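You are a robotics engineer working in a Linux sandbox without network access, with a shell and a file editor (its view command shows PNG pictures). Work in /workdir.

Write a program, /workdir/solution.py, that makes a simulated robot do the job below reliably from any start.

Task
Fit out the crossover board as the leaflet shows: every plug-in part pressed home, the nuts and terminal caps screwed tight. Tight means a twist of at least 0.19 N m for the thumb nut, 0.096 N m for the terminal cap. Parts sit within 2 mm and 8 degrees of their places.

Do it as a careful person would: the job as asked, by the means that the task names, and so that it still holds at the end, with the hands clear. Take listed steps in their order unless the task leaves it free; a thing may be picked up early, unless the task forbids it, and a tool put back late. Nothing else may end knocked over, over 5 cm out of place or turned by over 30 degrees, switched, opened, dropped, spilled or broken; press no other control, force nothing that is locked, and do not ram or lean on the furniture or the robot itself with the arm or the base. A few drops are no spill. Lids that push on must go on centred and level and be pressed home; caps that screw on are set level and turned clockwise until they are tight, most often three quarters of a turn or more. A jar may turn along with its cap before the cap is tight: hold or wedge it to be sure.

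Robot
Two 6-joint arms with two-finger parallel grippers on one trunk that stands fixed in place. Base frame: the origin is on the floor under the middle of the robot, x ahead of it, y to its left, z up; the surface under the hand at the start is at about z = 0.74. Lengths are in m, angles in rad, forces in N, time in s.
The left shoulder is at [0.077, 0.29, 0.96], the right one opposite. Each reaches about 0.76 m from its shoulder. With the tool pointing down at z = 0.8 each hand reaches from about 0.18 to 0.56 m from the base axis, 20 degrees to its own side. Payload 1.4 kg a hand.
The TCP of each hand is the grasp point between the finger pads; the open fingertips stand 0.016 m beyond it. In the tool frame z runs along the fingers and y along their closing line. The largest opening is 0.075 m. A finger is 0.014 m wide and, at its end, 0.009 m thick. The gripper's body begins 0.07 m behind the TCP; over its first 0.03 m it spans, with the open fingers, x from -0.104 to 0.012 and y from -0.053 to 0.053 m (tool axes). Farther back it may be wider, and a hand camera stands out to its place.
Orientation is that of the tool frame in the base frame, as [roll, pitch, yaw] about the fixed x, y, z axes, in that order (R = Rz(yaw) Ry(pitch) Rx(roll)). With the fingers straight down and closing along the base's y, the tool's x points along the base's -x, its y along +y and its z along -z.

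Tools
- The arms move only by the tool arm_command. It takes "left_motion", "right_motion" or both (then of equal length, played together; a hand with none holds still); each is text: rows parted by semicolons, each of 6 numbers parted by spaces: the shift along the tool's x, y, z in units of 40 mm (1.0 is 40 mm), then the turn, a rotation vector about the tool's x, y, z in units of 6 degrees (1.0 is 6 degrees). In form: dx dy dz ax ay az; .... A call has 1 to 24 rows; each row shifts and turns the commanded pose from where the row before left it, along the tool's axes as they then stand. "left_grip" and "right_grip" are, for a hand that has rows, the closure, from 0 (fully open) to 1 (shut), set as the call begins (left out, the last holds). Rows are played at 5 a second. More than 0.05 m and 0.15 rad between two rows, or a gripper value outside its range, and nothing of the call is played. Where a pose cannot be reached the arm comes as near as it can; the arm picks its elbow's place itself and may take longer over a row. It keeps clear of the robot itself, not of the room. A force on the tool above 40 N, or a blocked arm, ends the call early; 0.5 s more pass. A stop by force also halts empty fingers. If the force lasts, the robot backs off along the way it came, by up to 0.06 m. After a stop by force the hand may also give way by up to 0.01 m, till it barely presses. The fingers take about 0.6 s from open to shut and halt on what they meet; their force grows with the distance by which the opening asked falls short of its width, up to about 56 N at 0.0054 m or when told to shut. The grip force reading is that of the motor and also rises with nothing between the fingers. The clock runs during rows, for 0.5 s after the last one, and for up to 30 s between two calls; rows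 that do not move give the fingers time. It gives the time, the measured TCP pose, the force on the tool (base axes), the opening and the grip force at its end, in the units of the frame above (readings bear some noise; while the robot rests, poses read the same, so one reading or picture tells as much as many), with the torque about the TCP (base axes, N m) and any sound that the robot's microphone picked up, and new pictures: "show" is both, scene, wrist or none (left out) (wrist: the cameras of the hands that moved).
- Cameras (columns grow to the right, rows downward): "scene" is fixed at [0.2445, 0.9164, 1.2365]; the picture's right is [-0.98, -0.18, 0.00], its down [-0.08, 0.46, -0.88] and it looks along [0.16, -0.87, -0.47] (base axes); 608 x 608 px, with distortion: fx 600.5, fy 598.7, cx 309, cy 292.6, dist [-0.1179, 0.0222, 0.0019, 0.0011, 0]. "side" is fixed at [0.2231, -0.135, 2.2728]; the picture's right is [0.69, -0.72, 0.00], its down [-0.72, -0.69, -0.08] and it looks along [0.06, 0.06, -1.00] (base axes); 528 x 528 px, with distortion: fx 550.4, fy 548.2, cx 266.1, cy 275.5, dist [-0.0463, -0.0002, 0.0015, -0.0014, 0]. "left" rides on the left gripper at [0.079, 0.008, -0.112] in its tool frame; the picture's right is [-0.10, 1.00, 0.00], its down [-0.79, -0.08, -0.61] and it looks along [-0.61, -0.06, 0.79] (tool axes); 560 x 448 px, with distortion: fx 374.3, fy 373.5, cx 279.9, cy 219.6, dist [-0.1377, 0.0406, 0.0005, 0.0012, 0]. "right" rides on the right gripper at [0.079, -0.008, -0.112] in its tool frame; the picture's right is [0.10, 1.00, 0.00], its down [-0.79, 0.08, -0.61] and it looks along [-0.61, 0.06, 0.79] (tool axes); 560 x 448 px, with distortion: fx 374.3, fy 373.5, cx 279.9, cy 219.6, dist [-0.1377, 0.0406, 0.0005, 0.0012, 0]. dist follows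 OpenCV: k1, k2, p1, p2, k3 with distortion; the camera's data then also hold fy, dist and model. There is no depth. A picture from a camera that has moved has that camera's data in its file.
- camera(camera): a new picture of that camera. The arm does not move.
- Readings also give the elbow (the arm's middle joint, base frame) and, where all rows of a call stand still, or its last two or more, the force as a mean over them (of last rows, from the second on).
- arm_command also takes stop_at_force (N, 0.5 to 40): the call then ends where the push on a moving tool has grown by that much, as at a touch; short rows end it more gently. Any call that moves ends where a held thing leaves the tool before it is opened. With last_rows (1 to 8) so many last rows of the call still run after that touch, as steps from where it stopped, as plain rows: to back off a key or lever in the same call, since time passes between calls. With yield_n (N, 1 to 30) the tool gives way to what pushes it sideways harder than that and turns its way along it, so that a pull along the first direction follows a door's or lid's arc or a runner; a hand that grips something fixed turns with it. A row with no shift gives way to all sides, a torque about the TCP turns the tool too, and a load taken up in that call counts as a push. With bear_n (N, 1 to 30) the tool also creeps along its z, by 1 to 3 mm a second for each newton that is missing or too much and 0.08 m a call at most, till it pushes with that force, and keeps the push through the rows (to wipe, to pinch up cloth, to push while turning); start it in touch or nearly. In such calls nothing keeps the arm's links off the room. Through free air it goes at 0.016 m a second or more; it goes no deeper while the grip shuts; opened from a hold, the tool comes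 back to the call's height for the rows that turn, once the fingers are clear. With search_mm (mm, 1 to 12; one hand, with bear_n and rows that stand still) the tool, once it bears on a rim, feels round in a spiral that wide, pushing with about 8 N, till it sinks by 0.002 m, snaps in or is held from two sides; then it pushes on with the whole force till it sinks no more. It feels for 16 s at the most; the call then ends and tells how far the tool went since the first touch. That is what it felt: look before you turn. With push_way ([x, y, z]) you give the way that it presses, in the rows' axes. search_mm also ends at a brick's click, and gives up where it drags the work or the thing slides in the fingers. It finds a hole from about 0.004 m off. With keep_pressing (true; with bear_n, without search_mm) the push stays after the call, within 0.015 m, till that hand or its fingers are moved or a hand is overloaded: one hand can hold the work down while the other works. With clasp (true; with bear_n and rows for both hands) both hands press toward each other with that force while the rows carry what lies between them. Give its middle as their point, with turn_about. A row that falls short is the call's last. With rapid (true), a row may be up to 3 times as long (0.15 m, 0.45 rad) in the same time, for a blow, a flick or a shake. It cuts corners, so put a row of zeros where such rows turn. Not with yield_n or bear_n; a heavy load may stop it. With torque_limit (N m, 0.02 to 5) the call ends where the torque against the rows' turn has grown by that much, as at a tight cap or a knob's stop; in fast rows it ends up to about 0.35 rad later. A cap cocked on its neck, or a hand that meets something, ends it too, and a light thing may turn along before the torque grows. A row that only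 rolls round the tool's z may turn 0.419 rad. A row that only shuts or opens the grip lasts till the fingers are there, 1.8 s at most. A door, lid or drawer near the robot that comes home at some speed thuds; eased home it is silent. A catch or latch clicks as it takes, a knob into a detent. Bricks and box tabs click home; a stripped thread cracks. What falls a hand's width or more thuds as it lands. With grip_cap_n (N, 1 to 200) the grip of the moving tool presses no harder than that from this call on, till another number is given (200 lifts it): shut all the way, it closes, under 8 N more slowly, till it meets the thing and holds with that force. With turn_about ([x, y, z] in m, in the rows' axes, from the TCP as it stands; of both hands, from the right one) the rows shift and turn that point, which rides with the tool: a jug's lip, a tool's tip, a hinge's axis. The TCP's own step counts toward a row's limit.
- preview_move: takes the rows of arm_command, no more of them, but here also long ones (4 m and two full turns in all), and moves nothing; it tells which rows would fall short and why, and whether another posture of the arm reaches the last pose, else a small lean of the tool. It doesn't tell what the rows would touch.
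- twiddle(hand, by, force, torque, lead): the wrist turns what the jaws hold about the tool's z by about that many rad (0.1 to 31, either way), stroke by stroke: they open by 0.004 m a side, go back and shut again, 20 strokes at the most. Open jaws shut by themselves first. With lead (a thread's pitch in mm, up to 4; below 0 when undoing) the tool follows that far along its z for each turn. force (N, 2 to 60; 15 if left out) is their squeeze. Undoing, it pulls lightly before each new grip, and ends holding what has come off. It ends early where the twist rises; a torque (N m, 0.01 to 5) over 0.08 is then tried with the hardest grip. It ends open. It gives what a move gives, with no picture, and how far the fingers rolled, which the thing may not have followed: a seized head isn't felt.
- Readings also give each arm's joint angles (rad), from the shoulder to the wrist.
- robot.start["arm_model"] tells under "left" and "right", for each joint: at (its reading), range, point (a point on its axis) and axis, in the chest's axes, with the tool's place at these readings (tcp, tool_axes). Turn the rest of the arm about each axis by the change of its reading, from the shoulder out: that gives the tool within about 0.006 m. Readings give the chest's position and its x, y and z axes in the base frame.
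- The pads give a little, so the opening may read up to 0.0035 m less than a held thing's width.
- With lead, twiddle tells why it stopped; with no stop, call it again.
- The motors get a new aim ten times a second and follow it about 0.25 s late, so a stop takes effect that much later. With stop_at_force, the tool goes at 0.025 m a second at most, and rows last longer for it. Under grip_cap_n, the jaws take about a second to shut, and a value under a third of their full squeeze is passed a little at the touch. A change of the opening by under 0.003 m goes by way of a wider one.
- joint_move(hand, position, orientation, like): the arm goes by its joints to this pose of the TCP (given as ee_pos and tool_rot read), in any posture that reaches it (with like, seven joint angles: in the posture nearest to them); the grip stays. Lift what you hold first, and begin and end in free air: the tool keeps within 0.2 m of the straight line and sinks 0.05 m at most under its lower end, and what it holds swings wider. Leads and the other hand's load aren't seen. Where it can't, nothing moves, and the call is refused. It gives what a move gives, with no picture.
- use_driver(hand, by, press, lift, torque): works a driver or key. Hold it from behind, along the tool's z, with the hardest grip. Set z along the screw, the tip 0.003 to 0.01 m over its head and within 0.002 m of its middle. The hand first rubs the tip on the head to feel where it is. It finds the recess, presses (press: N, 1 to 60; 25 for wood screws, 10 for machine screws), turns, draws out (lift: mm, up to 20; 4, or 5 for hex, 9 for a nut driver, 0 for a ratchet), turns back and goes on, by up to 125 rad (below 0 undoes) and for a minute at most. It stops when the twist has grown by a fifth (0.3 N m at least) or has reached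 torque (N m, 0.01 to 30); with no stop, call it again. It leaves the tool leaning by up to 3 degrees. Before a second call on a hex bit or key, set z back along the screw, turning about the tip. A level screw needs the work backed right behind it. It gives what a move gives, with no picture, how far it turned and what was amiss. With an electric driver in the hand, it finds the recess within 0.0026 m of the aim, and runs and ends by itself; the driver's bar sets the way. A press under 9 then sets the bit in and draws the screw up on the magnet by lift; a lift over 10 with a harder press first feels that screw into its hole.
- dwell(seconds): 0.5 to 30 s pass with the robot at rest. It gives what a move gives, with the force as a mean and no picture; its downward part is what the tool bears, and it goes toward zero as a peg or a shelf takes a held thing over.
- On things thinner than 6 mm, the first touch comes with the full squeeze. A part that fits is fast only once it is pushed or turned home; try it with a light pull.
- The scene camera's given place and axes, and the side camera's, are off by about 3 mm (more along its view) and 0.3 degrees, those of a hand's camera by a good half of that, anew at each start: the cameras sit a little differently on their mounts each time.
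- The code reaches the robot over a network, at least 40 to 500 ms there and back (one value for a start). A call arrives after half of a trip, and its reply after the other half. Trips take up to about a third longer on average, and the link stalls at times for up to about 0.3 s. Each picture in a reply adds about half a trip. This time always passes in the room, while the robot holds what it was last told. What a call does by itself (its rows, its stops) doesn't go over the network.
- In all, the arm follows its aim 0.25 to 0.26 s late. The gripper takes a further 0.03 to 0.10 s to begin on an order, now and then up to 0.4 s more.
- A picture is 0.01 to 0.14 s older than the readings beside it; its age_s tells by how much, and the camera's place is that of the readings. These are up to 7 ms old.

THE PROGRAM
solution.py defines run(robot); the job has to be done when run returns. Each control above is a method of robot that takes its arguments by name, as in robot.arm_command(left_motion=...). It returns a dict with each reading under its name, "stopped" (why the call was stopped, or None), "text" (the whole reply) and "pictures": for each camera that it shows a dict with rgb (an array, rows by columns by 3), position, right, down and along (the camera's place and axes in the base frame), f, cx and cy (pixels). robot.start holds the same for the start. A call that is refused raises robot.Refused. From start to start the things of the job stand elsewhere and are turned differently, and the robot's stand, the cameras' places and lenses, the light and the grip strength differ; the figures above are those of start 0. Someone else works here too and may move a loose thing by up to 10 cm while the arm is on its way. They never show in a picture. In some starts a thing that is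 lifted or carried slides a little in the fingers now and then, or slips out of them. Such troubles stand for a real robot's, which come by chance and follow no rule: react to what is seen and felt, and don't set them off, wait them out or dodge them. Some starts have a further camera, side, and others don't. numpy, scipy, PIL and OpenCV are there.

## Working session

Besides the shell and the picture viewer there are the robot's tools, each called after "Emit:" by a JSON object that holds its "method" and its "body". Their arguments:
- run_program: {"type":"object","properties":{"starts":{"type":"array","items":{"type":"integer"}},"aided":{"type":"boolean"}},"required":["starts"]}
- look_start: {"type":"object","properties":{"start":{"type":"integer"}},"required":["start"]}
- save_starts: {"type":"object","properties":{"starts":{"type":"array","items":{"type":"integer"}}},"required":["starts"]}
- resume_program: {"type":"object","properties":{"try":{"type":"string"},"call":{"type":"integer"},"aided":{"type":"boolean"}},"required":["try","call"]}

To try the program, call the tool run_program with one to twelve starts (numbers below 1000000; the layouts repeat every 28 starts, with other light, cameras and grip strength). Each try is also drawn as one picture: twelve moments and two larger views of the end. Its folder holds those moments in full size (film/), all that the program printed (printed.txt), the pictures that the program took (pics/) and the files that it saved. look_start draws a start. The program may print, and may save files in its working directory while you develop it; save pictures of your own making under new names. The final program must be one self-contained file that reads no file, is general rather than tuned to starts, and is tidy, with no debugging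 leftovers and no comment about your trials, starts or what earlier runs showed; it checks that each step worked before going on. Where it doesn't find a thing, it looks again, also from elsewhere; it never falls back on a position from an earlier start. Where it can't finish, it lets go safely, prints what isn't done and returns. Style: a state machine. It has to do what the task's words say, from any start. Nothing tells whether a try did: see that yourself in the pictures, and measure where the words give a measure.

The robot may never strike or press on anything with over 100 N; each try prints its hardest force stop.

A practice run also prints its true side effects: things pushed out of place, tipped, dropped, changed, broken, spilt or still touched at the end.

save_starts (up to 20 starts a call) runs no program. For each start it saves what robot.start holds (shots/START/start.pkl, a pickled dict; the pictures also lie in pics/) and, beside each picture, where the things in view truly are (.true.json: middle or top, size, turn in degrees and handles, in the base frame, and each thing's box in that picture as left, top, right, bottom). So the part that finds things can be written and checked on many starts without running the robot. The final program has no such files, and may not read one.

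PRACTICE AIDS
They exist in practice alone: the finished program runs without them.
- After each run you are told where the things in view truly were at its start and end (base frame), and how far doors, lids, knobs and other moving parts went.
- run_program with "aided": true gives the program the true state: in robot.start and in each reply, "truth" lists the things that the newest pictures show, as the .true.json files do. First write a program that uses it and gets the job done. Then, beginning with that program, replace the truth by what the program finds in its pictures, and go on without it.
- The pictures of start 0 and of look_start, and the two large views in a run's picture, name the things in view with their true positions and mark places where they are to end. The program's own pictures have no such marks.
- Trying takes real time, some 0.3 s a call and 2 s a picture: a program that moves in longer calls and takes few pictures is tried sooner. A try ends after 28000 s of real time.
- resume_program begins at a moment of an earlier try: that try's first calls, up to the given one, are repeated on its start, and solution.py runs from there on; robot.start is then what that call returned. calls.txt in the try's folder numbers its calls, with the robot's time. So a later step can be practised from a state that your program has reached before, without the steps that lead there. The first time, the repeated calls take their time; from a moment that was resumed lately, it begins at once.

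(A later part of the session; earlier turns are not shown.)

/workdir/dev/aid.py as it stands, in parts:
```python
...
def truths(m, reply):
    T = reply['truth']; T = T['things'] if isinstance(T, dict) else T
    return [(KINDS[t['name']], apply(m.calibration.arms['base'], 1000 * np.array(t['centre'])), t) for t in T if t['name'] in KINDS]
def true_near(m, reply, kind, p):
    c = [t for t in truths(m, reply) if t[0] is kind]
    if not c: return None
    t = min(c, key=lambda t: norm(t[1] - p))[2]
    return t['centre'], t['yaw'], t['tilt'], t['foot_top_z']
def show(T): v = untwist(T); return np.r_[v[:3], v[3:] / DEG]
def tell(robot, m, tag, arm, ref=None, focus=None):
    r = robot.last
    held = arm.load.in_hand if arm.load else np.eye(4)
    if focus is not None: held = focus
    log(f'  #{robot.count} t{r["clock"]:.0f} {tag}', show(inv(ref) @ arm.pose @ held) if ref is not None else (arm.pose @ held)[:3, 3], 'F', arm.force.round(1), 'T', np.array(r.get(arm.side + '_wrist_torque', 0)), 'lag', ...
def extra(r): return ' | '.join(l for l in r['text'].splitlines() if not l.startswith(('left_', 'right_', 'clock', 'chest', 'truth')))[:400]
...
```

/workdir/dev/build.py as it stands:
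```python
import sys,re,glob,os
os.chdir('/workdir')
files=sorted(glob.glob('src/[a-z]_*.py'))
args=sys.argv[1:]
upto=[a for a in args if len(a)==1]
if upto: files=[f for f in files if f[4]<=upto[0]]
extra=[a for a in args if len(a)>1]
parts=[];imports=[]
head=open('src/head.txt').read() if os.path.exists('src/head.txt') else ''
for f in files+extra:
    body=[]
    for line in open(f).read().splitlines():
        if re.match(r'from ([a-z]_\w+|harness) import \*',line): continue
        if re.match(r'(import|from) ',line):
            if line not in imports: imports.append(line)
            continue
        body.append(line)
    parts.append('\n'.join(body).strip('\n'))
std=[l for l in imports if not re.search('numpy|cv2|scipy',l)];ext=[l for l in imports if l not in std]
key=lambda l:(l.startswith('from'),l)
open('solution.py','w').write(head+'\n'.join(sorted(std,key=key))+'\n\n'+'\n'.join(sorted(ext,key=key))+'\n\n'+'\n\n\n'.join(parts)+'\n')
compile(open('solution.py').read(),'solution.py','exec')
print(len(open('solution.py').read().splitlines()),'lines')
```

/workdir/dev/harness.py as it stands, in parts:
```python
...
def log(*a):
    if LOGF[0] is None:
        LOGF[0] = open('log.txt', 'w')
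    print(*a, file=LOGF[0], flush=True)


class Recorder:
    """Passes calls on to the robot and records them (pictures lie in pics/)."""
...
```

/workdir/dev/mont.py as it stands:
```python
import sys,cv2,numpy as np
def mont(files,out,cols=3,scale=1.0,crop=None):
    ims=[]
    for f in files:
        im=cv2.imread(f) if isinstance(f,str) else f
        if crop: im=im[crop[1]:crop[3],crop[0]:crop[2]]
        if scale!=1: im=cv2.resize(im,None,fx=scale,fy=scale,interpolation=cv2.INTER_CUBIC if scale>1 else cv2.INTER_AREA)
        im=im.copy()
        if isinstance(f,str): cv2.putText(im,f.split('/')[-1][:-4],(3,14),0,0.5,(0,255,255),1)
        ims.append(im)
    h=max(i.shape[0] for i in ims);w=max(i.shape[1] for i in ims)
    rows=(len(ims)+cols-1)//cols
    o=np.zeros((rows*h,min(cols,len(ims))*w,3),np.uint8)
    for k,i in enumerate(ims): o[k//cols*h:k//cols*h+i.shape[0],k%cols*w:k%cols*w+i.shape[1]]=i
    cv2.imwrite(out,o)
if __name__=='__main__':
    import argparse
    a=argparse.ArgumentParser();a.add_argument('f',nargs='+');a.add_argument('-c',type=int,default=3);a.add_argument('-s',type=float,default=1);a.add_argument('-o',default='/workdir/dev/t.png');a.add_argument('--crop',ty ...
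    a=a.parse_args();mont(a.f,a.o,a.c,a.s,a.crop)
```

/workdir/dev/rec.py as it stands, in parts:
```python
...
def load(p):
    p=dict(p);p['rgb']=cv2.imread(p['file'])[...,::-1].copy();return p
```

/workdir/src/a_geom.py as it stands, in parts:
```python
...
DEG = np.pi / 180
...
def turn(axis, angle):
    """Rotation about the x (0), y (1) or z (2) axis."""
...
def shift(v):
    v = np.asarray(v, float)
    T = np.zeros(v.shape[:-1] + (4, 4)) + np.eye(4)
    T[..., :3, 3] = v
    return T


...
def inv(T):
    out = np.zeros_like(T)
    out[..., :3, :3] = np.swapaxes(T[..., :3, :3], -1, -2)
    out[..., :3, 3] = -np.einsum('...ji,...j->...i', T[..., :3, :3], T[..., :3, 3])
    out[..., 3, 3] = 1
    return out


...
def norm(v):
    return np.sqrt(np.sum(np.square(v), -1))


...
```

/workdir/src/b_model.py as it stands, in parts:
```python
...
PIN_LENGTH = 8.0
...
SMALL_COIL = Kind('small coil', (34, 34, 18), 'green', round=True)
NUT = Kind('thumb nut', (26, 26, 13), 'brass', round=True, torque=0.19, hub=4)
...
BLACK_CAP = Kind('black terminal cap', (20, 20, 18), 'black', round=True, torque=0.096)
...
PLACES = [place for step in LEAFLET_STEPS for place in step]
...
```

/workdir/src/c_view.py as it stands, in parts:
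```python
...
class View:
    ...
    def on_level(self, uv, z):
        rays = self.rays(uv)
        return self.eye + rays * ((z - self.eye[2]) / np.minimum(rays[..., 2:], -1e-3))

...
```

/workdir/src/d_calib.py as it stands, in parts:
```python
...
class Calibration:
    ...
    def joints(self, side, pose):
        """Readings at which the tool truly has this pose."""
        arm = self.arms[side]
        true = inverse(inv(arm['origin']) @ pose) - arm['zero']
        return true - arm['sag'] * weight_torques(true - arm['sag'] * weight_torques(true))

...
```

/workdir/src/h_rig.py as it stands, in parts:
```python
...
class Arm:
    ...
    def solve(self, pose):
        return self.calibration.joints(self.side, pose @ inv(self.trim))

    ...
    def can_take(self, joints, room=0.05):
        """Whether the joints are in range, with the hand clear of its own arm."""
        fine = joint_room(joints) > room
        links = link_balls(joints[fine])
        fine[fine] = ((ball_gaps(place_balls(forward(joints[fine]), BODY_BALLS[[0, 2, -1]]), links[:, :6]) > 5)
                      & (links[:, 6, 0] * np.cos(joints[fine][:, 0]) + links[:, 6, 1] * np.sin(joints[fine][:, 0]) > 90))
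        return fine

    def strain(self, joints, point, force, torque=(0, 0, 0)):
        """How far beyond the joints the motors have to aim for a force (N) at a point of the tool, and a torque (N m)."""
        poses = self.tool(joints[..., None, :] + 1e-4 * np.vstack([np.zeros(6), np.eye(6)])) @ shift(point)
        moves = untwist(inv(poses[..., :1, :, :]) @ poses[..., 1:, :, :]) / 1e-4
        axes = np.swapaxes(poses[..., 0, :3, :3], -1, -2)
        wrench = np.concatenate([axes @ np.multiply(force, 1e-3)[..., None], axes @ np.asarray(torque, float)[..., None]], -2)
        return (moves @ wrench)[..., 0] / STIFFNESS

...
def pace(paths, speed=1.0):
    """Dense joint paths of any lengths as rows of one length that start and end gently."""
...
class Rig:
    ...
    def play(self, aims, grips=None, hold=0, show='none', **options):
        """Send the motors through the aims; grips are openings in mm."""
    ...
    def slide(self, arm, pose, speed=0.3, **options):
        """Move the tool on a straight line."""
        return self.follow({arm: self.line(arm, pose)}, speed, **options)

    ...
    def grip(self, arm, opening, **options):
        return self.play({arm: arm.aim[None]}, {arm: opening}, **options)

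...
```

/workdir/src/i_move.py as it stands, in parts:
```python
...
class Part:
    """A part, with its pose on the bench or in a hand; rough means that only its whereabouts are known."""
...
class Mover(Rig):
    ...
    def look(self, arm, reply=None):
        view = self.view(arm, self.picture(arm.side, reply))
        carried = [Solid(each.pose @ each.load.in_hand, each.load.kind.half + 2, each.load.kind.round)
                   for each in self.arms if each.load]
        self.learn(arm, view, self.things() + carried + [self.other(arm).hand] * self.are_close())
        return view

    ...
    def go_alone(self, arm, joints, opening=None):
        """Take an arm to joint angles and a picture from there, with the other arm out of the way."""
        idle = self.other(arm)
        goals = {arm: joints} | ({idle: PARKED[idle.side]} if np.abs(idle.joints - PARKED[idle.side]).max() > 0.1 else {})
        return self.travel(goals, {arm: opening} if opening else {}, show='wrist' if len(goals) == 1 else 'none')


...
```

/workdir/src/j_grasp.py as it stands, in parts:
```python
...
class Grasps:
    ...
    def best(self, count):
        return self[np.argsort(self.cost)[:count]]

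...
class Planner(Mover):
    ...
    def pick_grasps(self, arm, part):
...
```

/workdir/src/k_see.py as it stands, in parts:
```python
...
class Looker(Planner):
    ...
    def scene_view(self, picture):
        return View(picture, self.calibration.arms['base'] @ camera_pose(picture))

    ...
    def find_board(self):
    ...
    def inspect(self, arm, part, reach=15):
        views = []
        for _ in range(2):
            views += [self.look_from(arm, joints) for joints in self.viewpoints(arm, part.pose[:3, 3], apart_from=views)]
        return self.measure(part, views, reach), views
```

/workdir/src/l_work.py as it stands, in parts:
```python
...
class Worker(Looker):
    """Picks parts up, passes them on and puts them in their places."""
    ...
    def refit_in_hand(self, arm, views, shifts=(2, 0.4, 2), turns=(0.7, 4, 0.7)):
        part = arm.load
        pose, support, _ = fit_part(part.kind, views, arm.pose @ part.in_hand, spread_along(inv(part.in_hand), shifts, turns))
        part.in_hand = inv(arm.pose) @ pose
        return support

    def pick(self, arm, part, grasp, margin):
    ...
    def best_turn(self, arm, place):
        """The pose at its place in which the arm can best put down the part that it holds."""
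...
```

```bash
cd /workdir; cat runs/012_start14/log.txt | cut -c1-260
```

```text
cement resistor inspect 0.8292319525412963 [-81.2  481.38  -8.   -88.7   54.49  87.83]
plan 12 1.8420595452426825 [[-0.01  0.    1.  ]
 [-0.   -1.   -0.  ]
 [ 1.   -0.    0.01]
 [-9.3   0.   -6.05]] [[-0.   -1.    0.  ]
 [-1.    0.    0.  ]
 [ 0.    0.   -1.  ]
 [ 0.    0.   11.34]]
  #20 settle 1 [ 0.1  -3.96  2.04  0.63 -0.08  0.05] -> [-0.15 -0.59  0.49]
  #24 settle 3 [ 1.04 -0.68 -1.71  0.08  0.08 -0.35] -> [ 0.7  -0.26 -1.45]
pick (np.float64(0.6891762563366005), np.float64(0.6779786059965991)) [ 1.21 -0.05 -0.26  0.72  2.45  0.16]
  #26 t54 lifted [-79.   483.1   21.98] F [-2.4 -1.7  0.6] T [ 0.04 -0.02 -0.05] lag [ 3. -5. -8.  7.  6. -4.] op 24.6 60.5 
  #31 settle 3 [-0.49 -1.37 -1.51 -0.13 -0.18  0.12] -> [-0.15 -1.14 -0.01]
  #32 settle 0 [ 0.05 -0.08 -0.15  0.2  -0.13 -0.17] -> [0.07 0.19 0.  ]
hand 0.7668538493174454 [-2.15 -0.21 -0.44  0.   -0.   -0.  ] 0.7498495681154632 [-0.16  0.77 -0.41  0.8   0.42 -0.09]
  #35 t69 taken [ 48.64  23.49 138.35] F [0.4 0.6 0.4] T [ 0.01 -0.02 -0.02] lag [-1. -7.  1.  5. -5. -3.] op 10.6 60.0 
inhand 0.7715457153990103 [ 0.2  -0.47  0.82  0.44 -0.17  0.22] trim [-0.03  0.15 -0.24 -0.01  0.06 -0.01]
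  #37 t74 hover [ 0.06 -1.45 16.04  0.28 -0.41 -0.01] F [-0.2  0.7  0.3] T [-0.01  0.01 -0.02] lag [ 1. 13. -2.  1. -1. -1.] op 10.6 60.0 
  #38 t78 peck (3, 0) [ 2.41  2.38  7.42  0.49 -0.29 -0.03] F [-0.6 -0.7  1.9] T [0.   0.04 0.03] lag [-2. 17.  3. -2. -6. -5.] op 10.6 59.8 
  #39 t81 peck (0, 2.5) [ 0.94  3.26  7.4   0.22 -0.19 -0.01] F [-0.7 -2.   2.8] T [0.04 0.02 0.02] lag [-1. 14.  7. -9. -7. -1.] op 10.6 59.8 
  #40 t84 peck (-2, 0) [-0.32 -0.05  7.17  0.22 -0.19 -0.07] F [ 0.6 -0.2  1.4] T [-0.03  0.03  0.03] lag [ 1. 15.  4. -7. -7.  1.] op 10.6 59.9 
  #41 t87 peck (0, -1.5) [ 0.1  -0.26  7.19  0.22 -0.3  -0.05] F [0.1 0.6 1.9] T [-0.02  0.02  0.01] lag [-3. 15.  5. -7. -9. -4.] op 10.6 59.5 
  #42 t90 peck (1, 0) [ 0.27  1.04  6.63  0.22 -0.02 -0.08] F [-2.3 -2.6  1.9] T [-0.01 -0.02 -0.02] lag [-2. 14.  5. -8. -4. -4.] op 10.6 60.2 
  #43 t93 peck (0, 0) [ 0.38  0.89  6.32  0.33 -0.01 -0.02] F [0.4 1.2 2.2] T [-0.04  0.   -0.02] lag [ 1. 13.  4. -5. -3. -0.] op 10.6 59.6 
  #44 t96 peck (0, 0) [ 0.27  1.1   6.82  0.33 -0.02 -0.07] F [-0.8 -1.1  1.8] T [-0.03 -0.02  0.02] lag [-0. 14.  6. -7. -3. -2.] op 10.6 59.5 
  #45 t97 press 5 [0.21 1.26 6.1  0.38 0.1  0.04] F [-1.  -1.6  3.6] T [ 0.01 -0.02  0.01] lag [  0.  22.  12. -19. -10.   2.] op 10.6 59.5 
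      ([0.288, 0.036, 0.781], 90.0, 1, [0.764, 0.798])
  #46 t99 press 8 [-0.06  0.97  5.3   0.39  0.1   0.01] F [0.3 0.  6.7] T [-0.02  0.01 -0.01] lag [ -0.  38.  15. -29. -19.  -0.] op 10.6 60.0 
      
  #47 t100 press 12 [-0.47  0.55 -1.39 -0.01  0.28  0.08] F [-0.7 -2.2  7.9] T [ 0.   -0.05 -0.01] lag [ -1.  40.  29. -40. -29.   1.] op 10.6 60.0 
     [' heard: snap'] 
  #48 t102 press 16 [-1.47  1.04 -2.51 -0.01  0.39  0.2 ] F [-0.6 -1.4 14.8] T [0.08 0.   0.04] lag [ -1.  74.  36. -66. -36.  -0.] op 10.6 60.0 
      
  #49 t104 press 22 [-1.79  1.12 -3.42 -0.13  0.51  0.19] F [-1.  -2.  20.7] T [ 0.09 -0.07  0.04] lag [  1. 101.  53. -95. -51.  -1.] op 10.6 59.7 
      ([0.288, 0.035, 0.774], 90.0, 1, [0.757, 0.791])
  #50 t105 press 0 [-0.27  0.81 -0.64 -0.26  0.28  0.16] F [-1.7 -2.7 -0.1] T [ 0.09 -0.03  0.02] lag [  2.   4.   7. -11.  -5.   2.] op 10.6 60.1 
      
  #51 t107 press -4 [-0.09 -0.1   0.28 -0.4   0.25  0.13] F [ 0.1 -0.  -4.7] T [0.01 0.03 0.01] lag [  2. -16. -10.  14.   8.   0.] op 10.6 60.2 
      
  #52 t108 press 0 [-0.68  0.52 -0.14 -0.48  0.34  0.15] F [-0.4 -0.4 -1.2] T [ 0.02 -0.05  0.  ] lag [-1. -5.  4. -2.  1. -1.] op 10.6 60.0 
      
  #53 t110 opened [-0.81  0.31  0.32 -0.38  0.34  0.09] F [-1.1 -1.6 -0.7] T [ 0.04  0.01 -0.01] lag [ 1. -2.  1.  0.  2. -1.] op 20.7 0.1 
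([0.288, 0.035, 0.774], 90.0, 2, [0.757, 0.792])
tweeter fuse inspect 0.6929273742542159 [ 106.12  188.81  -10.72 -111.61   27.81  111.14]
plan 12 1.9474619456505846 [[ -0.     0.     1.  ]
 [ -0.    -1.    -0.  ]
 [  1.    -0.     0.  ]
 [-11.3    0.    -3.03]] [[-0.   -1.    0.  ]
 [-1.    0.    0.  ]
 [ 0.    0.   -1.  ]
 [ 0.    0.   15.31]]
  #59 settle 0 [-0.36  0.25 -0.22 -0.1  -0.14 -0.14] -> [-0.49 -0.06 -0.22]
  #62 settle 2 [ 0.14  0.09 -1.04 -0.02 -0.09  0.14] -> [ 0.07  0.   -0.94]
pick (np.float64(0.6650353874073396), np.float64(0.7523951919455893)) [ 2.58  0.18 -1.11 -0.06 -5.19 -0.24]
  #64 t133 lifted [106.34 187.76  17.15] F [ 0.7 -0.5 -1.4] T [-0.04 -0.03 -0.01] lag [ 3. -5. -7.  4.  0.  0.] op 27.5 60.2 
  #67 settle 1 [ 0.39  0.91 -0.19 -0.51 -0.18  0.25] -> [-0.04 -0.72  0.67]
  #71 settle 3 [ 0.68  2.68 -0.75 -0.66 -0.02  0.15] -> [0.2  0.26 2.02]
hand 0.6916626282390476 [-1.79  1.06  0.8   0.   -0.    0.01] 0.765214091771166 [ 0.11  2.56  0.75  1.81 -0.72  0.23]
  #74 t148 taken [ 54.91 -92.13 123.78] F [1.  0.1 0. ] T [0.01 0.01 0.02] lag [-2. -8.  3. 18.  0.  2.] op 8.3 59.6 
inhand 0.7396930731039527 [ 0.05 -0.34  0.4  -0.17  0.14  0.03] trim [-0.3   0.43 -0.02  0.03  0.05 -0.16]
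  #76 t155 hover [ 1.43  1.95 16.45  0.18  0.08  0.11] F [-0.1  1.2  0.6] T [-0.02  0.03  0.  ] lag [ 1.  5. 13. -4. -1.  2.] op 8.3 60.4 
  #77 t158 peck (3, 0) [ 3.82  4.12  6.    0.67 -0.31  0.18] F [0.2 0.8 1.5] T [ 0.01 -0.02 -0.03] lag [-3.  9.  9.  0. -4.  0.] op 8.3 60.4 
  #78 t161 peck (0, 2.5) [ 2.78  6.29  5.68  0.74 -0.62  0.03] F [0.6 0.2 2.4] T [-0.04 -0.02  0.  ] lag [-2.  9.  8.  6. -8. -1.] op 8.3 60.0 
  #79 t164 peck (-2, 0) [ 0.17  2.79  6.51  0.76 -0.34 -0.03] F [0.4 1.  2.1] T [-0.01  0.05  0.01] lag [-0. 12.  6.  1. -4.  0.] op 8.3 60.0 
  #80 t167 peck (0, -1.5) [ 1.37  2.63  5.34  0.74 -0.55  0.16] F [ 0.  -0.1  1.1] T [-0.03 -0.02  0.03] lag [-4. 10.  5.  7. -7. -0.] op 8.3 60.2 
  #81 t170 peck (1, 0) [ 1.98  4.48  5.68  0.85 -0.32  0.21] F [-1.4 -1.1  1.6] T [ 0.03 -0.02 -0.02] lag [-2. 10.  7.  4. -2.  1.] op 8.3 60.4 
  #82 t173 peck (0, 0) [ 1.17  3.04  5.51  0.46 -0.21  0.18] F [-0.6 -1.2  1.1] T [0.03 0.01 0.  ] lag [-2.  7. 10. -3. -5.  2.] op 8.3 59.6 
  #83 t176 peck (0, 0) [ 0.13  2.75  5.5   0.58 -0.1   0.15] F [-0.6 -0.5  1.8] T [-0.01  0.    0.04] lag [-3. 10.  5.  0. -2.  0.] op 8.3 59.8 
  #84 t177 press 5 [-0.09  3.28  4.57  0.53  0.07  0.12] F [1.8 1.3 4.2] T [-0.03  0.03  0.02] lag [ -1.  16.  15. -21. -10.  -1.] op 8.3 60.0 
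      ([0.288, -0.019, 0.778], 90.0, 1, [0.764, 0.792])
  #85 t179 press 8 [-0.35  3.04  3.76  0.58  0.19  0.2 ] F [-1.  -1.7  6.7] T [0.   0.   0.06] lag [  1.  33.  15. -29. -17.   1.] op 8.3 59.4 
      
  #86 t181 press 12 [-0.81  2.87  0.27  0.3   0.19  0.31] F [ 0.5 -0.4  8.8] T [-0.08  0.02  0.05] lag [ -2.  42.  25. -42. -31.  -1.] op 8.3 60.0 
      
  #87 t182 press 16 [-1.04  2.62 -3.54  0.18  0.31  0.39] F [ 0.6 -1.1 13.4] T [ 0.04 -0.02  0.07] lag [  0.  59.  32. -57. -38.   1.] op 8.3 60.1 
     [' heard: snap'] 
  #88 t184 press 22 [-1.13  2.52 -4.44  0.18  0.31  0.39] F [ 0.1 -0.5 20.5] T [ 0.11 -0.05  0.04] lag [  1.  92.  44. -89. -53.  -2.] op 8.3 59.8 
      ([0.288, -0.02, 0.771], 90.0, 1, [0.757, 0.785])
  #89 t186 press 0 [-0.26  2.67 -2.22  0.06 -0.15  0.42] F [-0.4 -1.4 -1.3] T [0.08 0.   0.08] lag [-2.  6.  2. -5. -8. -2.] op 8.3 60.0 
      
  #90 t187 press -4 [-0.18  1.89 -1.2  -0.21 -0.21  0.43] F [ 0.7 -0.4 -4.5] T [0.02 0.01 0.03] lag [ -1. -16.  -6.  10.   7.  -0.] op 8.3 59.7 
      
  #91 t189 press 0 [ 0.18  2.05 -1.56 -0.16 -0.21  0.43] F [-0.   0.2 -0.4] T [-0.05  0.01  0.01] lag [ 1. -2.  1.  2.  1.  1.] op 8.3 59.6 
      
  #92 t190 opened [ 0.08  2.05 -1.55 -0.16 -0.21  0.43] F [-0.4 -0.6  0.1] T [-0.04  0.02  0.01] lag [ 1. -1.  0.  2.  1.  1.] op 18.5 0.2 
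([0.288, -0.02, 0.771], 90.0, 1, [0.757, 0.786])
can capacitor inspect 0.6484015194557553 [172.99 274.45  -7.76  85.05 -40.5  -48.91]
plan 12 2.0603415184977516 [[-0.    0.01  1.  ]
 [-0.99 -0.11  0.  ]
 [ 0.11 -0.99  0.01]
 [-1.08 10.2  -9.07]] [[-1.    0.    0.  ]
 [ 0.    1.    0.  ]
 [ 0.    0.   -1.  ]
 [ 0.    0.   19.32]]
  #101 settle 3 [ 0.23  1.09  1.06 -0.19  0.11 -0.25] -> [-0.48  0.01 -0.31]
  #104 settle 2 [ 1.69  0.68  2.26 -0.14  0.32  0.15] -> [-0.12  0.39  0.81]
pick (np.float64(0.6417677765273495), np.float64(0.6558601661132123)) [ 0.71 -1.52 -0.98  4.28  0.55  0.19]
  #106 t216 lifted [174.21 274.69  18.25] F [-1.7  0.  -1.3] T [ 0.01 -0.02 -0.01] lag [ -0.  -7. -13.  11.  -0.  -3.] op 20.1 60.0 
  #111 settle 3 [ 1.27  1.02 -0.08 -0.58  0.03  0.15] -> [ 0.51 -1.1   0.15]
  #113 settle 1 [-0.33  0.81 -0.89 -0.02 -0.05 -0.1 ] -> [-0.22  0.14 -0.84]
hand 0.3609307151771206 [-0.05  2.17 -0.73  0.01 -0.   -0.  ] 0.7778236757925924 [ 0.19 -0.14 -0.95 -0.62 -1.11 -0.09]
  #116 t230 taken [ 23.38  78.33 125.67] F [-2.9 -0.8  0.2] T [ 0.04 -0.02 -0.02] lag [-3. -6.  3.  5.  0. -3.] op 20.3 60.1 
inhand 0.7741112698827814 [-0.8  -0.09  1.14 -0.38  0.34  0.  ] trim [-0.37  0.1  -0.17  0.03  0.03  0.08]
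  #118 t235 hover [-1.59  0.56 14.89 -0.6   0.45 -0.18] F [-1.   0.7  0. ] T [0.02 0.02 0.02] lag [-4.  7.  4. -2.  5. -1.] op 20.3 59.9 
  #119 t239 peck (3, 0) [ 2.48  3.01  6.44  0.06 -0.48  0.3 ] F [1.3 1.2 2.1] T [0.01 0.01 0.01] lag [-6. 13.  6. -3.  4. -3.] op 20.3 60.3 
  #120 t242 peck (0, 2.5) [ 2.18  4.01  6.41  0.07 -0.51 -0.03] F [-0.6 -0.4  2.3] T [ 0.03  0.02 -0.01] lag [-3. 10. 11. -4.  3. -3.] op 20.3 59.8 
  #121 t244 peck (-2, 0) [-0.87  1.1   6.58 -0.09 -0.34  0.04] F [-1.4 -1.1  1.7] T [ 0.01 -0.01  0.01] lag [-4. 10. 12. -9.  3. -2.] op 20.3 60.1 
  #122 t248 peck (0, -1.5) [-0.18  1.27  6.57  0.02 -0.45  0.06] F [-0.9 -0.7  1.5] T [-0.04 -0.01 -0.02] lag [-7. 12.  8. -4.  3. -6.] op 20.3 60.0 
  #123 t250 peck (1, 0) [ 1.02  2.28  6.55 -0.1  -0.33  0.12] F [-1.  -1.1  2. ] T [ 0.    0.01 -0.01] lag [-6. 10. 12. -9.  3. -5.] op 20.3 60.0 
  #124 t254 peck (0, 0) [ 0.58  2.33  6.64  0.13 -0.44  0.11] F [-0.3 -0.2  1.6] T [-0.01  0.02 -0.01] lag [-5. 12.  8. -3.  5. -3.] op 20.3 59.9 
  #125 t256 peck (0, 0) [ 0.73  2.24  6.65  0.02 -0.45  0.1 ] F [0.5 0.3 1.8] T [-0.02 -0.01  0.03] lag [-5. 11. 10. -6.  3. -4.] op 20.3 60.5 
  #126 t258 press 5 [ 0.74  2.49  5.97 -0.21 -0.51  0.15] F [-1.  -1.8  4.3] T [-0.02 -0.02  0.02] lag [ -4.  20.  16. -18.  12.  -2.] op 20.3 59.2 
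      ([0.34, -0.013, 0.785], 150.0, 1, [0.765, 0.805])
  #127 t260 press 8 [ 0.9   2.29  5.41 -0.49 -0.63  0.17] F [-1.1 -1.8  7. ] T [-0.03 -0.04  0.01] lag [ -1.  35.  22. -28.  20.  -2.] op 20.3 59.8 
      
  #128 t261 press 12 [ 0.87  2.35  4.67 -0.89 -0.75  0.18] F [ 0.4 -0.4 11.9] T [-0.05 -0.01  0.02] lag [ -3.  53.  33. -43.  30.  -3.] op 20.3 60.3 
      
  #129 t263 press 16 [ 0.76  2.15  4.11 -1.17 -0.93  0.2 ] F [ 0.8 -0.  15.6] T [-0.03  0.    0.03] lag [ -2.  75.  38. -53.  41.  -2.] op 20.3 59.4 
      
  #130 t264 press 22 [ 0.61  1.93  2.86 -1.51 -0.99  0.21] F [-0.1 -1.1 21. ] T [-0.11 -0.06 -0.01] lag [ -1. 100.  55. -75.  57.  -2.] op 20.3 59.8 
      ([0.34, -0.012, 0.785], 150.0, 1, [0.764, 0.805])
  #131 t266 press 0 [ 0.08  3.16  6.07 -1.16 -0.81  0.2 ] F [-2.1 -2.7 -0.2] T [ 0.02 -0.04 -0.01] lag [-0.  7.  4. -9.  6. -0.] op 20.3 59.4 
      
  #132 t268 press -4 [ 0.99  7.91 12.91 -0.49 -1.15  0.4 ] F [ 0.9  0.9 -1.1] T [-0.01  0.01  0.03] lag [ -5. -10.   6.   2.  -7.  -1.] op 20.3 59.7 
      
  #133 t269 press 0 [ 0.85  8.49 12.73 -0.4  -1.18  0.28] F [-0.3 -0.   0.2] T [-0.02 -0.01  0.  ] lag [-1.  0. -1.  3.  1. -3.] op 20.2 60.0 
      
  #134 t271 opened [ 1.19 10.52 14.81 -0.42 -1.28  0.4 ] F [-1.4 -1.5  0.2] T [ 0.   -0.01  0.04] lag [-4. -2. 11. -5. -1. -4.] op 30.2 0.1 
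([0.323, 0.014, 0.767], -115.0, 90, [0.752, 0.782])
```

```bash
cd /workdir; ls runs/012_start14/pics/*.png | tail -16 | xargs -n1 basename | tr '\n' ' '; python - <<'E'
import sys;sys.path.insert(0,'dev')
from mont import mont
import glob,cv2
f=sorted(glob.glob('runs/012_start14/pics/*.png'))[-12:-3]
mont(['shots/14/pics/000_side.png']+f[:8],'dev/t.png',3)
E
```

```text
098_right.png 108_right.png 113_right.png 118_right.png 121_left.png 122_left.png 123_left.png 133_left.png 134_left.png 134_right.png 144_left.png 144_right.png 147_right.png 156_right.png 161_right.png 166_right.png 
```

View /workdir/dev/t.png

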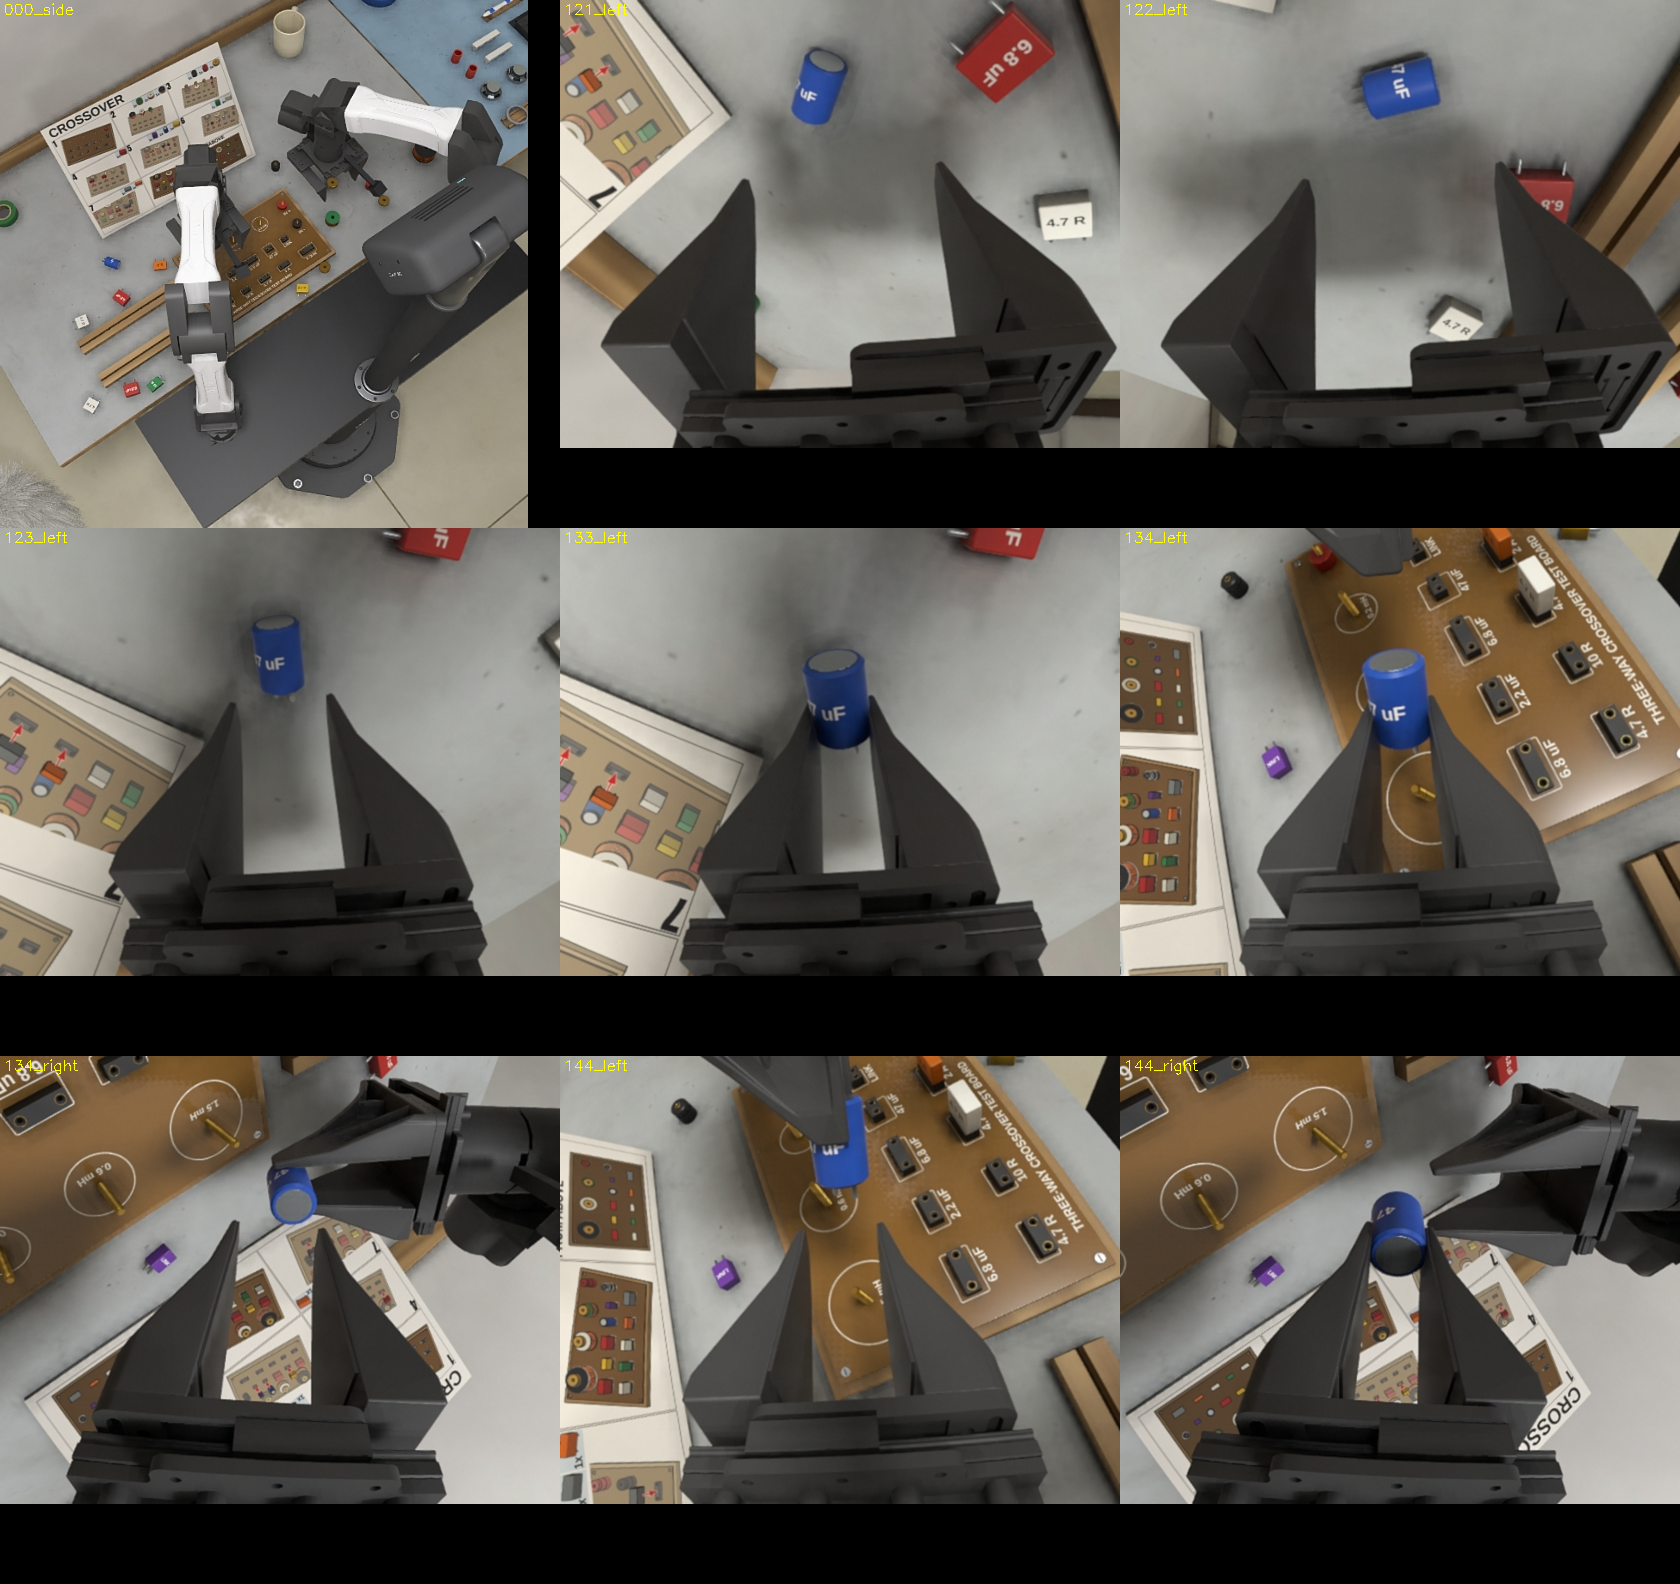

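```bash
cd /workdir; cat > dev/exp8.py <<'E'
def hover(robot, m, arm, part, place, pose=None):
    pose = m.best_turn(arm, place) if pose is None else pose; lift = place.mouth - place.z + PIN_LENGTH * bool(part.kind.pitch)
    m.go_alone(arm, arm.solve(shift([0, 0, lift + 25]) @ pose @ inv(part.in_hand)))
    reply = m.slide(arm, shift([0, 0, lift + 7]) @ pose @ inv(part.in_hand), hold=1, show='wrist'); v = m.look(arm, reply); h0 = part.in_hand
    log('inhand', m.refit_in_hand(arm, [v]), show(inv(h0) @ part.in_hand), 'trim', show(arm.trim))
    tell(robot, m, 'hover', arm, pose)
    return pose, lift
def peck(robot, m, arm, pose, lift, off, F=2.0, **o):
    G = inv(arm.load.in_hand); point = arm.load.in_hand[:3, 3]
    q = arm.solve(shift([[off[0], off[1], lift + z] for z in (6, 6, 6, 4, 2, 0, -2, -4, -5)]) @ pose @ G)
    aims = np.vstack([q, q[-1] + arm.strain(q[-1], point, [0, 0, -F / 2]), q[-1] + arm.strain(q[-1], point, [0, 0, -F])])
    return m.play({arm: aims}, hold=2, **o)
def where(arm, pose): return (arm.pose @ arm.load.in_hand)[:3, 3] - pose[:3, 3]
def run(robot):
    robot = Recorder(robot); m = Worker(robot); t0 = time.process_time()
    try:
        m.find_board(); L, R = m.arms; arm = R
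        m.parts = [Part(k, shift(c), True) for k, c, t in truths(m, robot.start)]
        m.parts.append(Part(BLACK_CAP, shift(m.scene_view(robot.start['pictures']['side']).on_level([276, 165], -7)), True))
        for kind, place in ((SMALL_COIL, PLACES[2]), (NUT, PLACES[5]), (BLACK_CAP, PLACES[7])):
            part = min([p for p in m.parts if p.kind is kind], key=lambda p: norm(p.pose[:3, 3] - [0, -250, 0]))
            log(kind.name, 'inspect', m.inspect(arm, part, 24)[0], part.pose[:3, 3])
            part.pose = shift(part.pose[:3, 3])
            picks, margin = m.pick_grasps(arm, part); log(len(picks), show(picks.poses[0]), margin[0])
            log('pick', m.pick(arm, part, picks.poses[0], margin[0]), show(picks.poses[0] @ part.in_hand)); tell(robot, m, 'lifted', arm)
            G = inv(part.in_hand); angles = np.arange(-360, 360.1, 5) * DEG; pose = None
            if kind.torque:
                q = arm.solve(place.pose @ turn(2, angles) @ G); ok = arm.can_take(q, 0.1) & (q[:, 2] > 0.6) & (np.abs(np.gradient(q[:, 5])) < 0.5)
                runs = np.split(np.arange(len(ok)), np.flatnonzero(np.diff(ok.astype(int))) + 1); best = max((r for r in runs if ok[r[0]]), key=len)
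                span = min(angles[best[-1]] - angles[best[0]], 170 * DEG); pose = place.pose @ turn(2, angles[best[-1]]); log('span', span / DEG, len(best) * 5)
            pose, lift = hover(robot, m, arm, part, place, pose); G = inv(part.in_hand); point = part.in_hand[:3, 3]
            bias = np.zeros(2)
            for off in ((4, 0), (0, 3), (-2, 0), (0, 0), (0, 0)):
                r = peck(robot, m, arm, pose, lift, bias + off); p = where(arm, pose); tell(robot, m, f'peck {off}', arm, pose)
                if p[2] > lift - 2.5: bias += 0.6 * (off - p[:2])
            if kind.torque:
                width = arm.opening
                def swing(a, b, z, push, speed=0.9, **o):
                    rows = pace({arm: arm.solve(shift([0, 0, z]) @ pose @ turn(2, np.linspace(a, b, 20)) @ G)}, speed)[arm]
                    return m.play({arm: rows + arm.strain(rows, point, [0, 0, -push])}, **o)
                for k in range(12):
                    z = where(arm, pose)[2]
                    r = swing(0, -span, z, 2.0, hold=1, torque_limit=0.06 if kind is not NUT else 0.1, show='wrist', grip_cap_n=8); tell(robot, m, f'stroke {k}', arm, pose); log('    ', true_near(m, r, NUT, pose[:3, 3]) if kind is NUT else '', extra(r).split('|')[1:])
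                    if r['stopped']: break
                    z = where(arm, pose)[2]
                    m.play({arm: arm.solve(shift([0, 0, z]) @ pose @ turn(2, -span) @ G)[None]}, {arm: width + 12}, hold=1)
                    swing(-span, 0, z, 0, hold=1); tell(robot, m, 'back', arm, pose)
                    m.grip(arm, 0, grip_cap_n=8)
                    if arm.opening < width - 5: return
                if r['stopped']:
                    arm.aim = arm.joints.copy(); m.grip(arm, 0, grip_cap_n=200, hold=1); tell(robot, m, 'hard', arm, pose)
                    for T in (0.1, 0.15, 0.2, 0.3, 0.4, 0.6, 0.8, 1.2):
                        q = arm.joints; goal = q + arm.strain(q, point, [0, 0, -1], [0, 0, -T])
                        r = m.play({arm: np.linspace(arm.aim, goal, 3)[1:]}, hold=2, show='wrist' if kind is NUT else 'none'); tell(robot, m, f'twist {T}', arm, pose); log('    ', true_near(m, r, NUT, pose[:3, 3]) if kind is NUT else '', extra(r).split('|')[1:])
                    m.play({arm: arm.joints[None]}, hold=1); tell(robot, m, 'eased', arm, pose)
            else:
                q = arm.solve(shift([[0, 0, z] for z in np.linspace(where(arm, pose)[2], -1, 8)]) @ pose @ G)
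                r = m.play({arm: np.vstack([q, q[-1] + arm.strain(q[-1], point, [0, 0, -2])])}, hold=2, show='wrist'); tell(robot, m, 'down', arm, pose); log(true_near(m, r, kind, pose[:3, 3]))
            m.play({arm: arm.joints[None]}, {arm: min(arm.opening + 14, 75)}, hold=1); tell(robot, m, 'opened', arm, pose); arm.load = None; part.in_hand = None; part.pose = pose; part.place = place
            r = m.slide(arm, shift([0, 0, 45]) @ arm.pose, show='wrist', hold=1); log(true_near(m, r, kind, pose[:3, 3]))
    except Exception:
        log(traceback.format_exc())
E
python dev/build.py l dev/harness.py dev/aid.py dev/exp8.py
```

```text
1851 lines
```

Emit:
{"method": "run_program", "body": {"starts": [14], "aided": true}}

```text
start 14: the program ran to its end; ended at 333 s after 132 calls; force stops 0; side effects: none; picture: runs/013_start14/film.png
truly, at the start (base frame, m): large coil middle [0.336, -0.48, 0.753], turned -47.0 degrees; medium coil middle [0.424, -0.32, 0.751], turned -133.0 degrees; small coil middle [0.32, -0.183, 0.749], turned 164.0 degrees; film capacitor middle [0.44, 0.318, 0.748], turned -160.0 degrees; box capacitor middle [0.219, -0.02, 0.746], turned 52.0 degrees; film capacitor middle [0.252, 0.41, 0.748], turned 73.0 degrees; can capacitor middle [0.525, 0.297, 0.751], turned 124.0 degrees; cement resistor middle [0.442, 0.425, 0.746], turned -11.0 degrees; power resistor middle [0.23, 0.36, 0.746], turned -175.0 degrees; cement resistor middle [0.271, 0.495, 0.746], turned -153.0 degrees; tweeter fuse middle [0.459, 0.207, 0.745], turned -119.0 degrees; link plug middle [0.512, 0.044, 0.746], turned -171.0 degrees; load plug middle [0.25, 0.272, 0.749], turned -44.0 degrees; thumb nut middle [0.396, -0.241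, 0.746], turned -5.0 degrees; thumb nut middle [0.287, -0.312, 0.746], turned 84.0 degrees; thumb nut middle [0.233, -0.094, 0.746], turned -32.0 degrees
truly, at the end (base frame, m): large coil middle [0.336, -0.48, 0.753], turned -47.0 degrees; medium coil middle [0.424, -0.32, 0.751], turned -133.0 degrees; small coil middle [0.405, -0.034, 0.765], turned 58.0 degrees; film capacitor middle [0.44, 0.318, 0.748], turned -160.0 degrees; box capacitor middle [0.219, -0.02, 0.746], turned 52.0 degrees; film capacitor middle [0.252, 0.41, 0.748], turned 73.0 degrees; can capacitor middle [0.525, 0.297, 0.751], turned 124.0 degrees; cement resistor middle [0.442, 0.425, 0.746], turned -11.0 degrees; power resistor middle [0.23, 0.36, 0.746], turned -175.0 degrees; cement resistor middle [0.271, 0.495, 0.746], turned -153.0 degrees; tweeter fuse middle [0.459, 0.207, 0.745], turned -119.0 degrees; link plug middle [0.512, 0.044, 0.746], turned -171.0 degrees; load plug middle [0.25, 0.272, 0.749], turned -44.0 degrees; thumb nut middle [0.405, -0.035, 0.786], turned -129.0 degrees; thumb nut middle [0.287, -0.312, 0.746], turned 84.0 degrees; thumb nut middle [0.233, -0.094, 0.746], turned -32.0 degrees
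```

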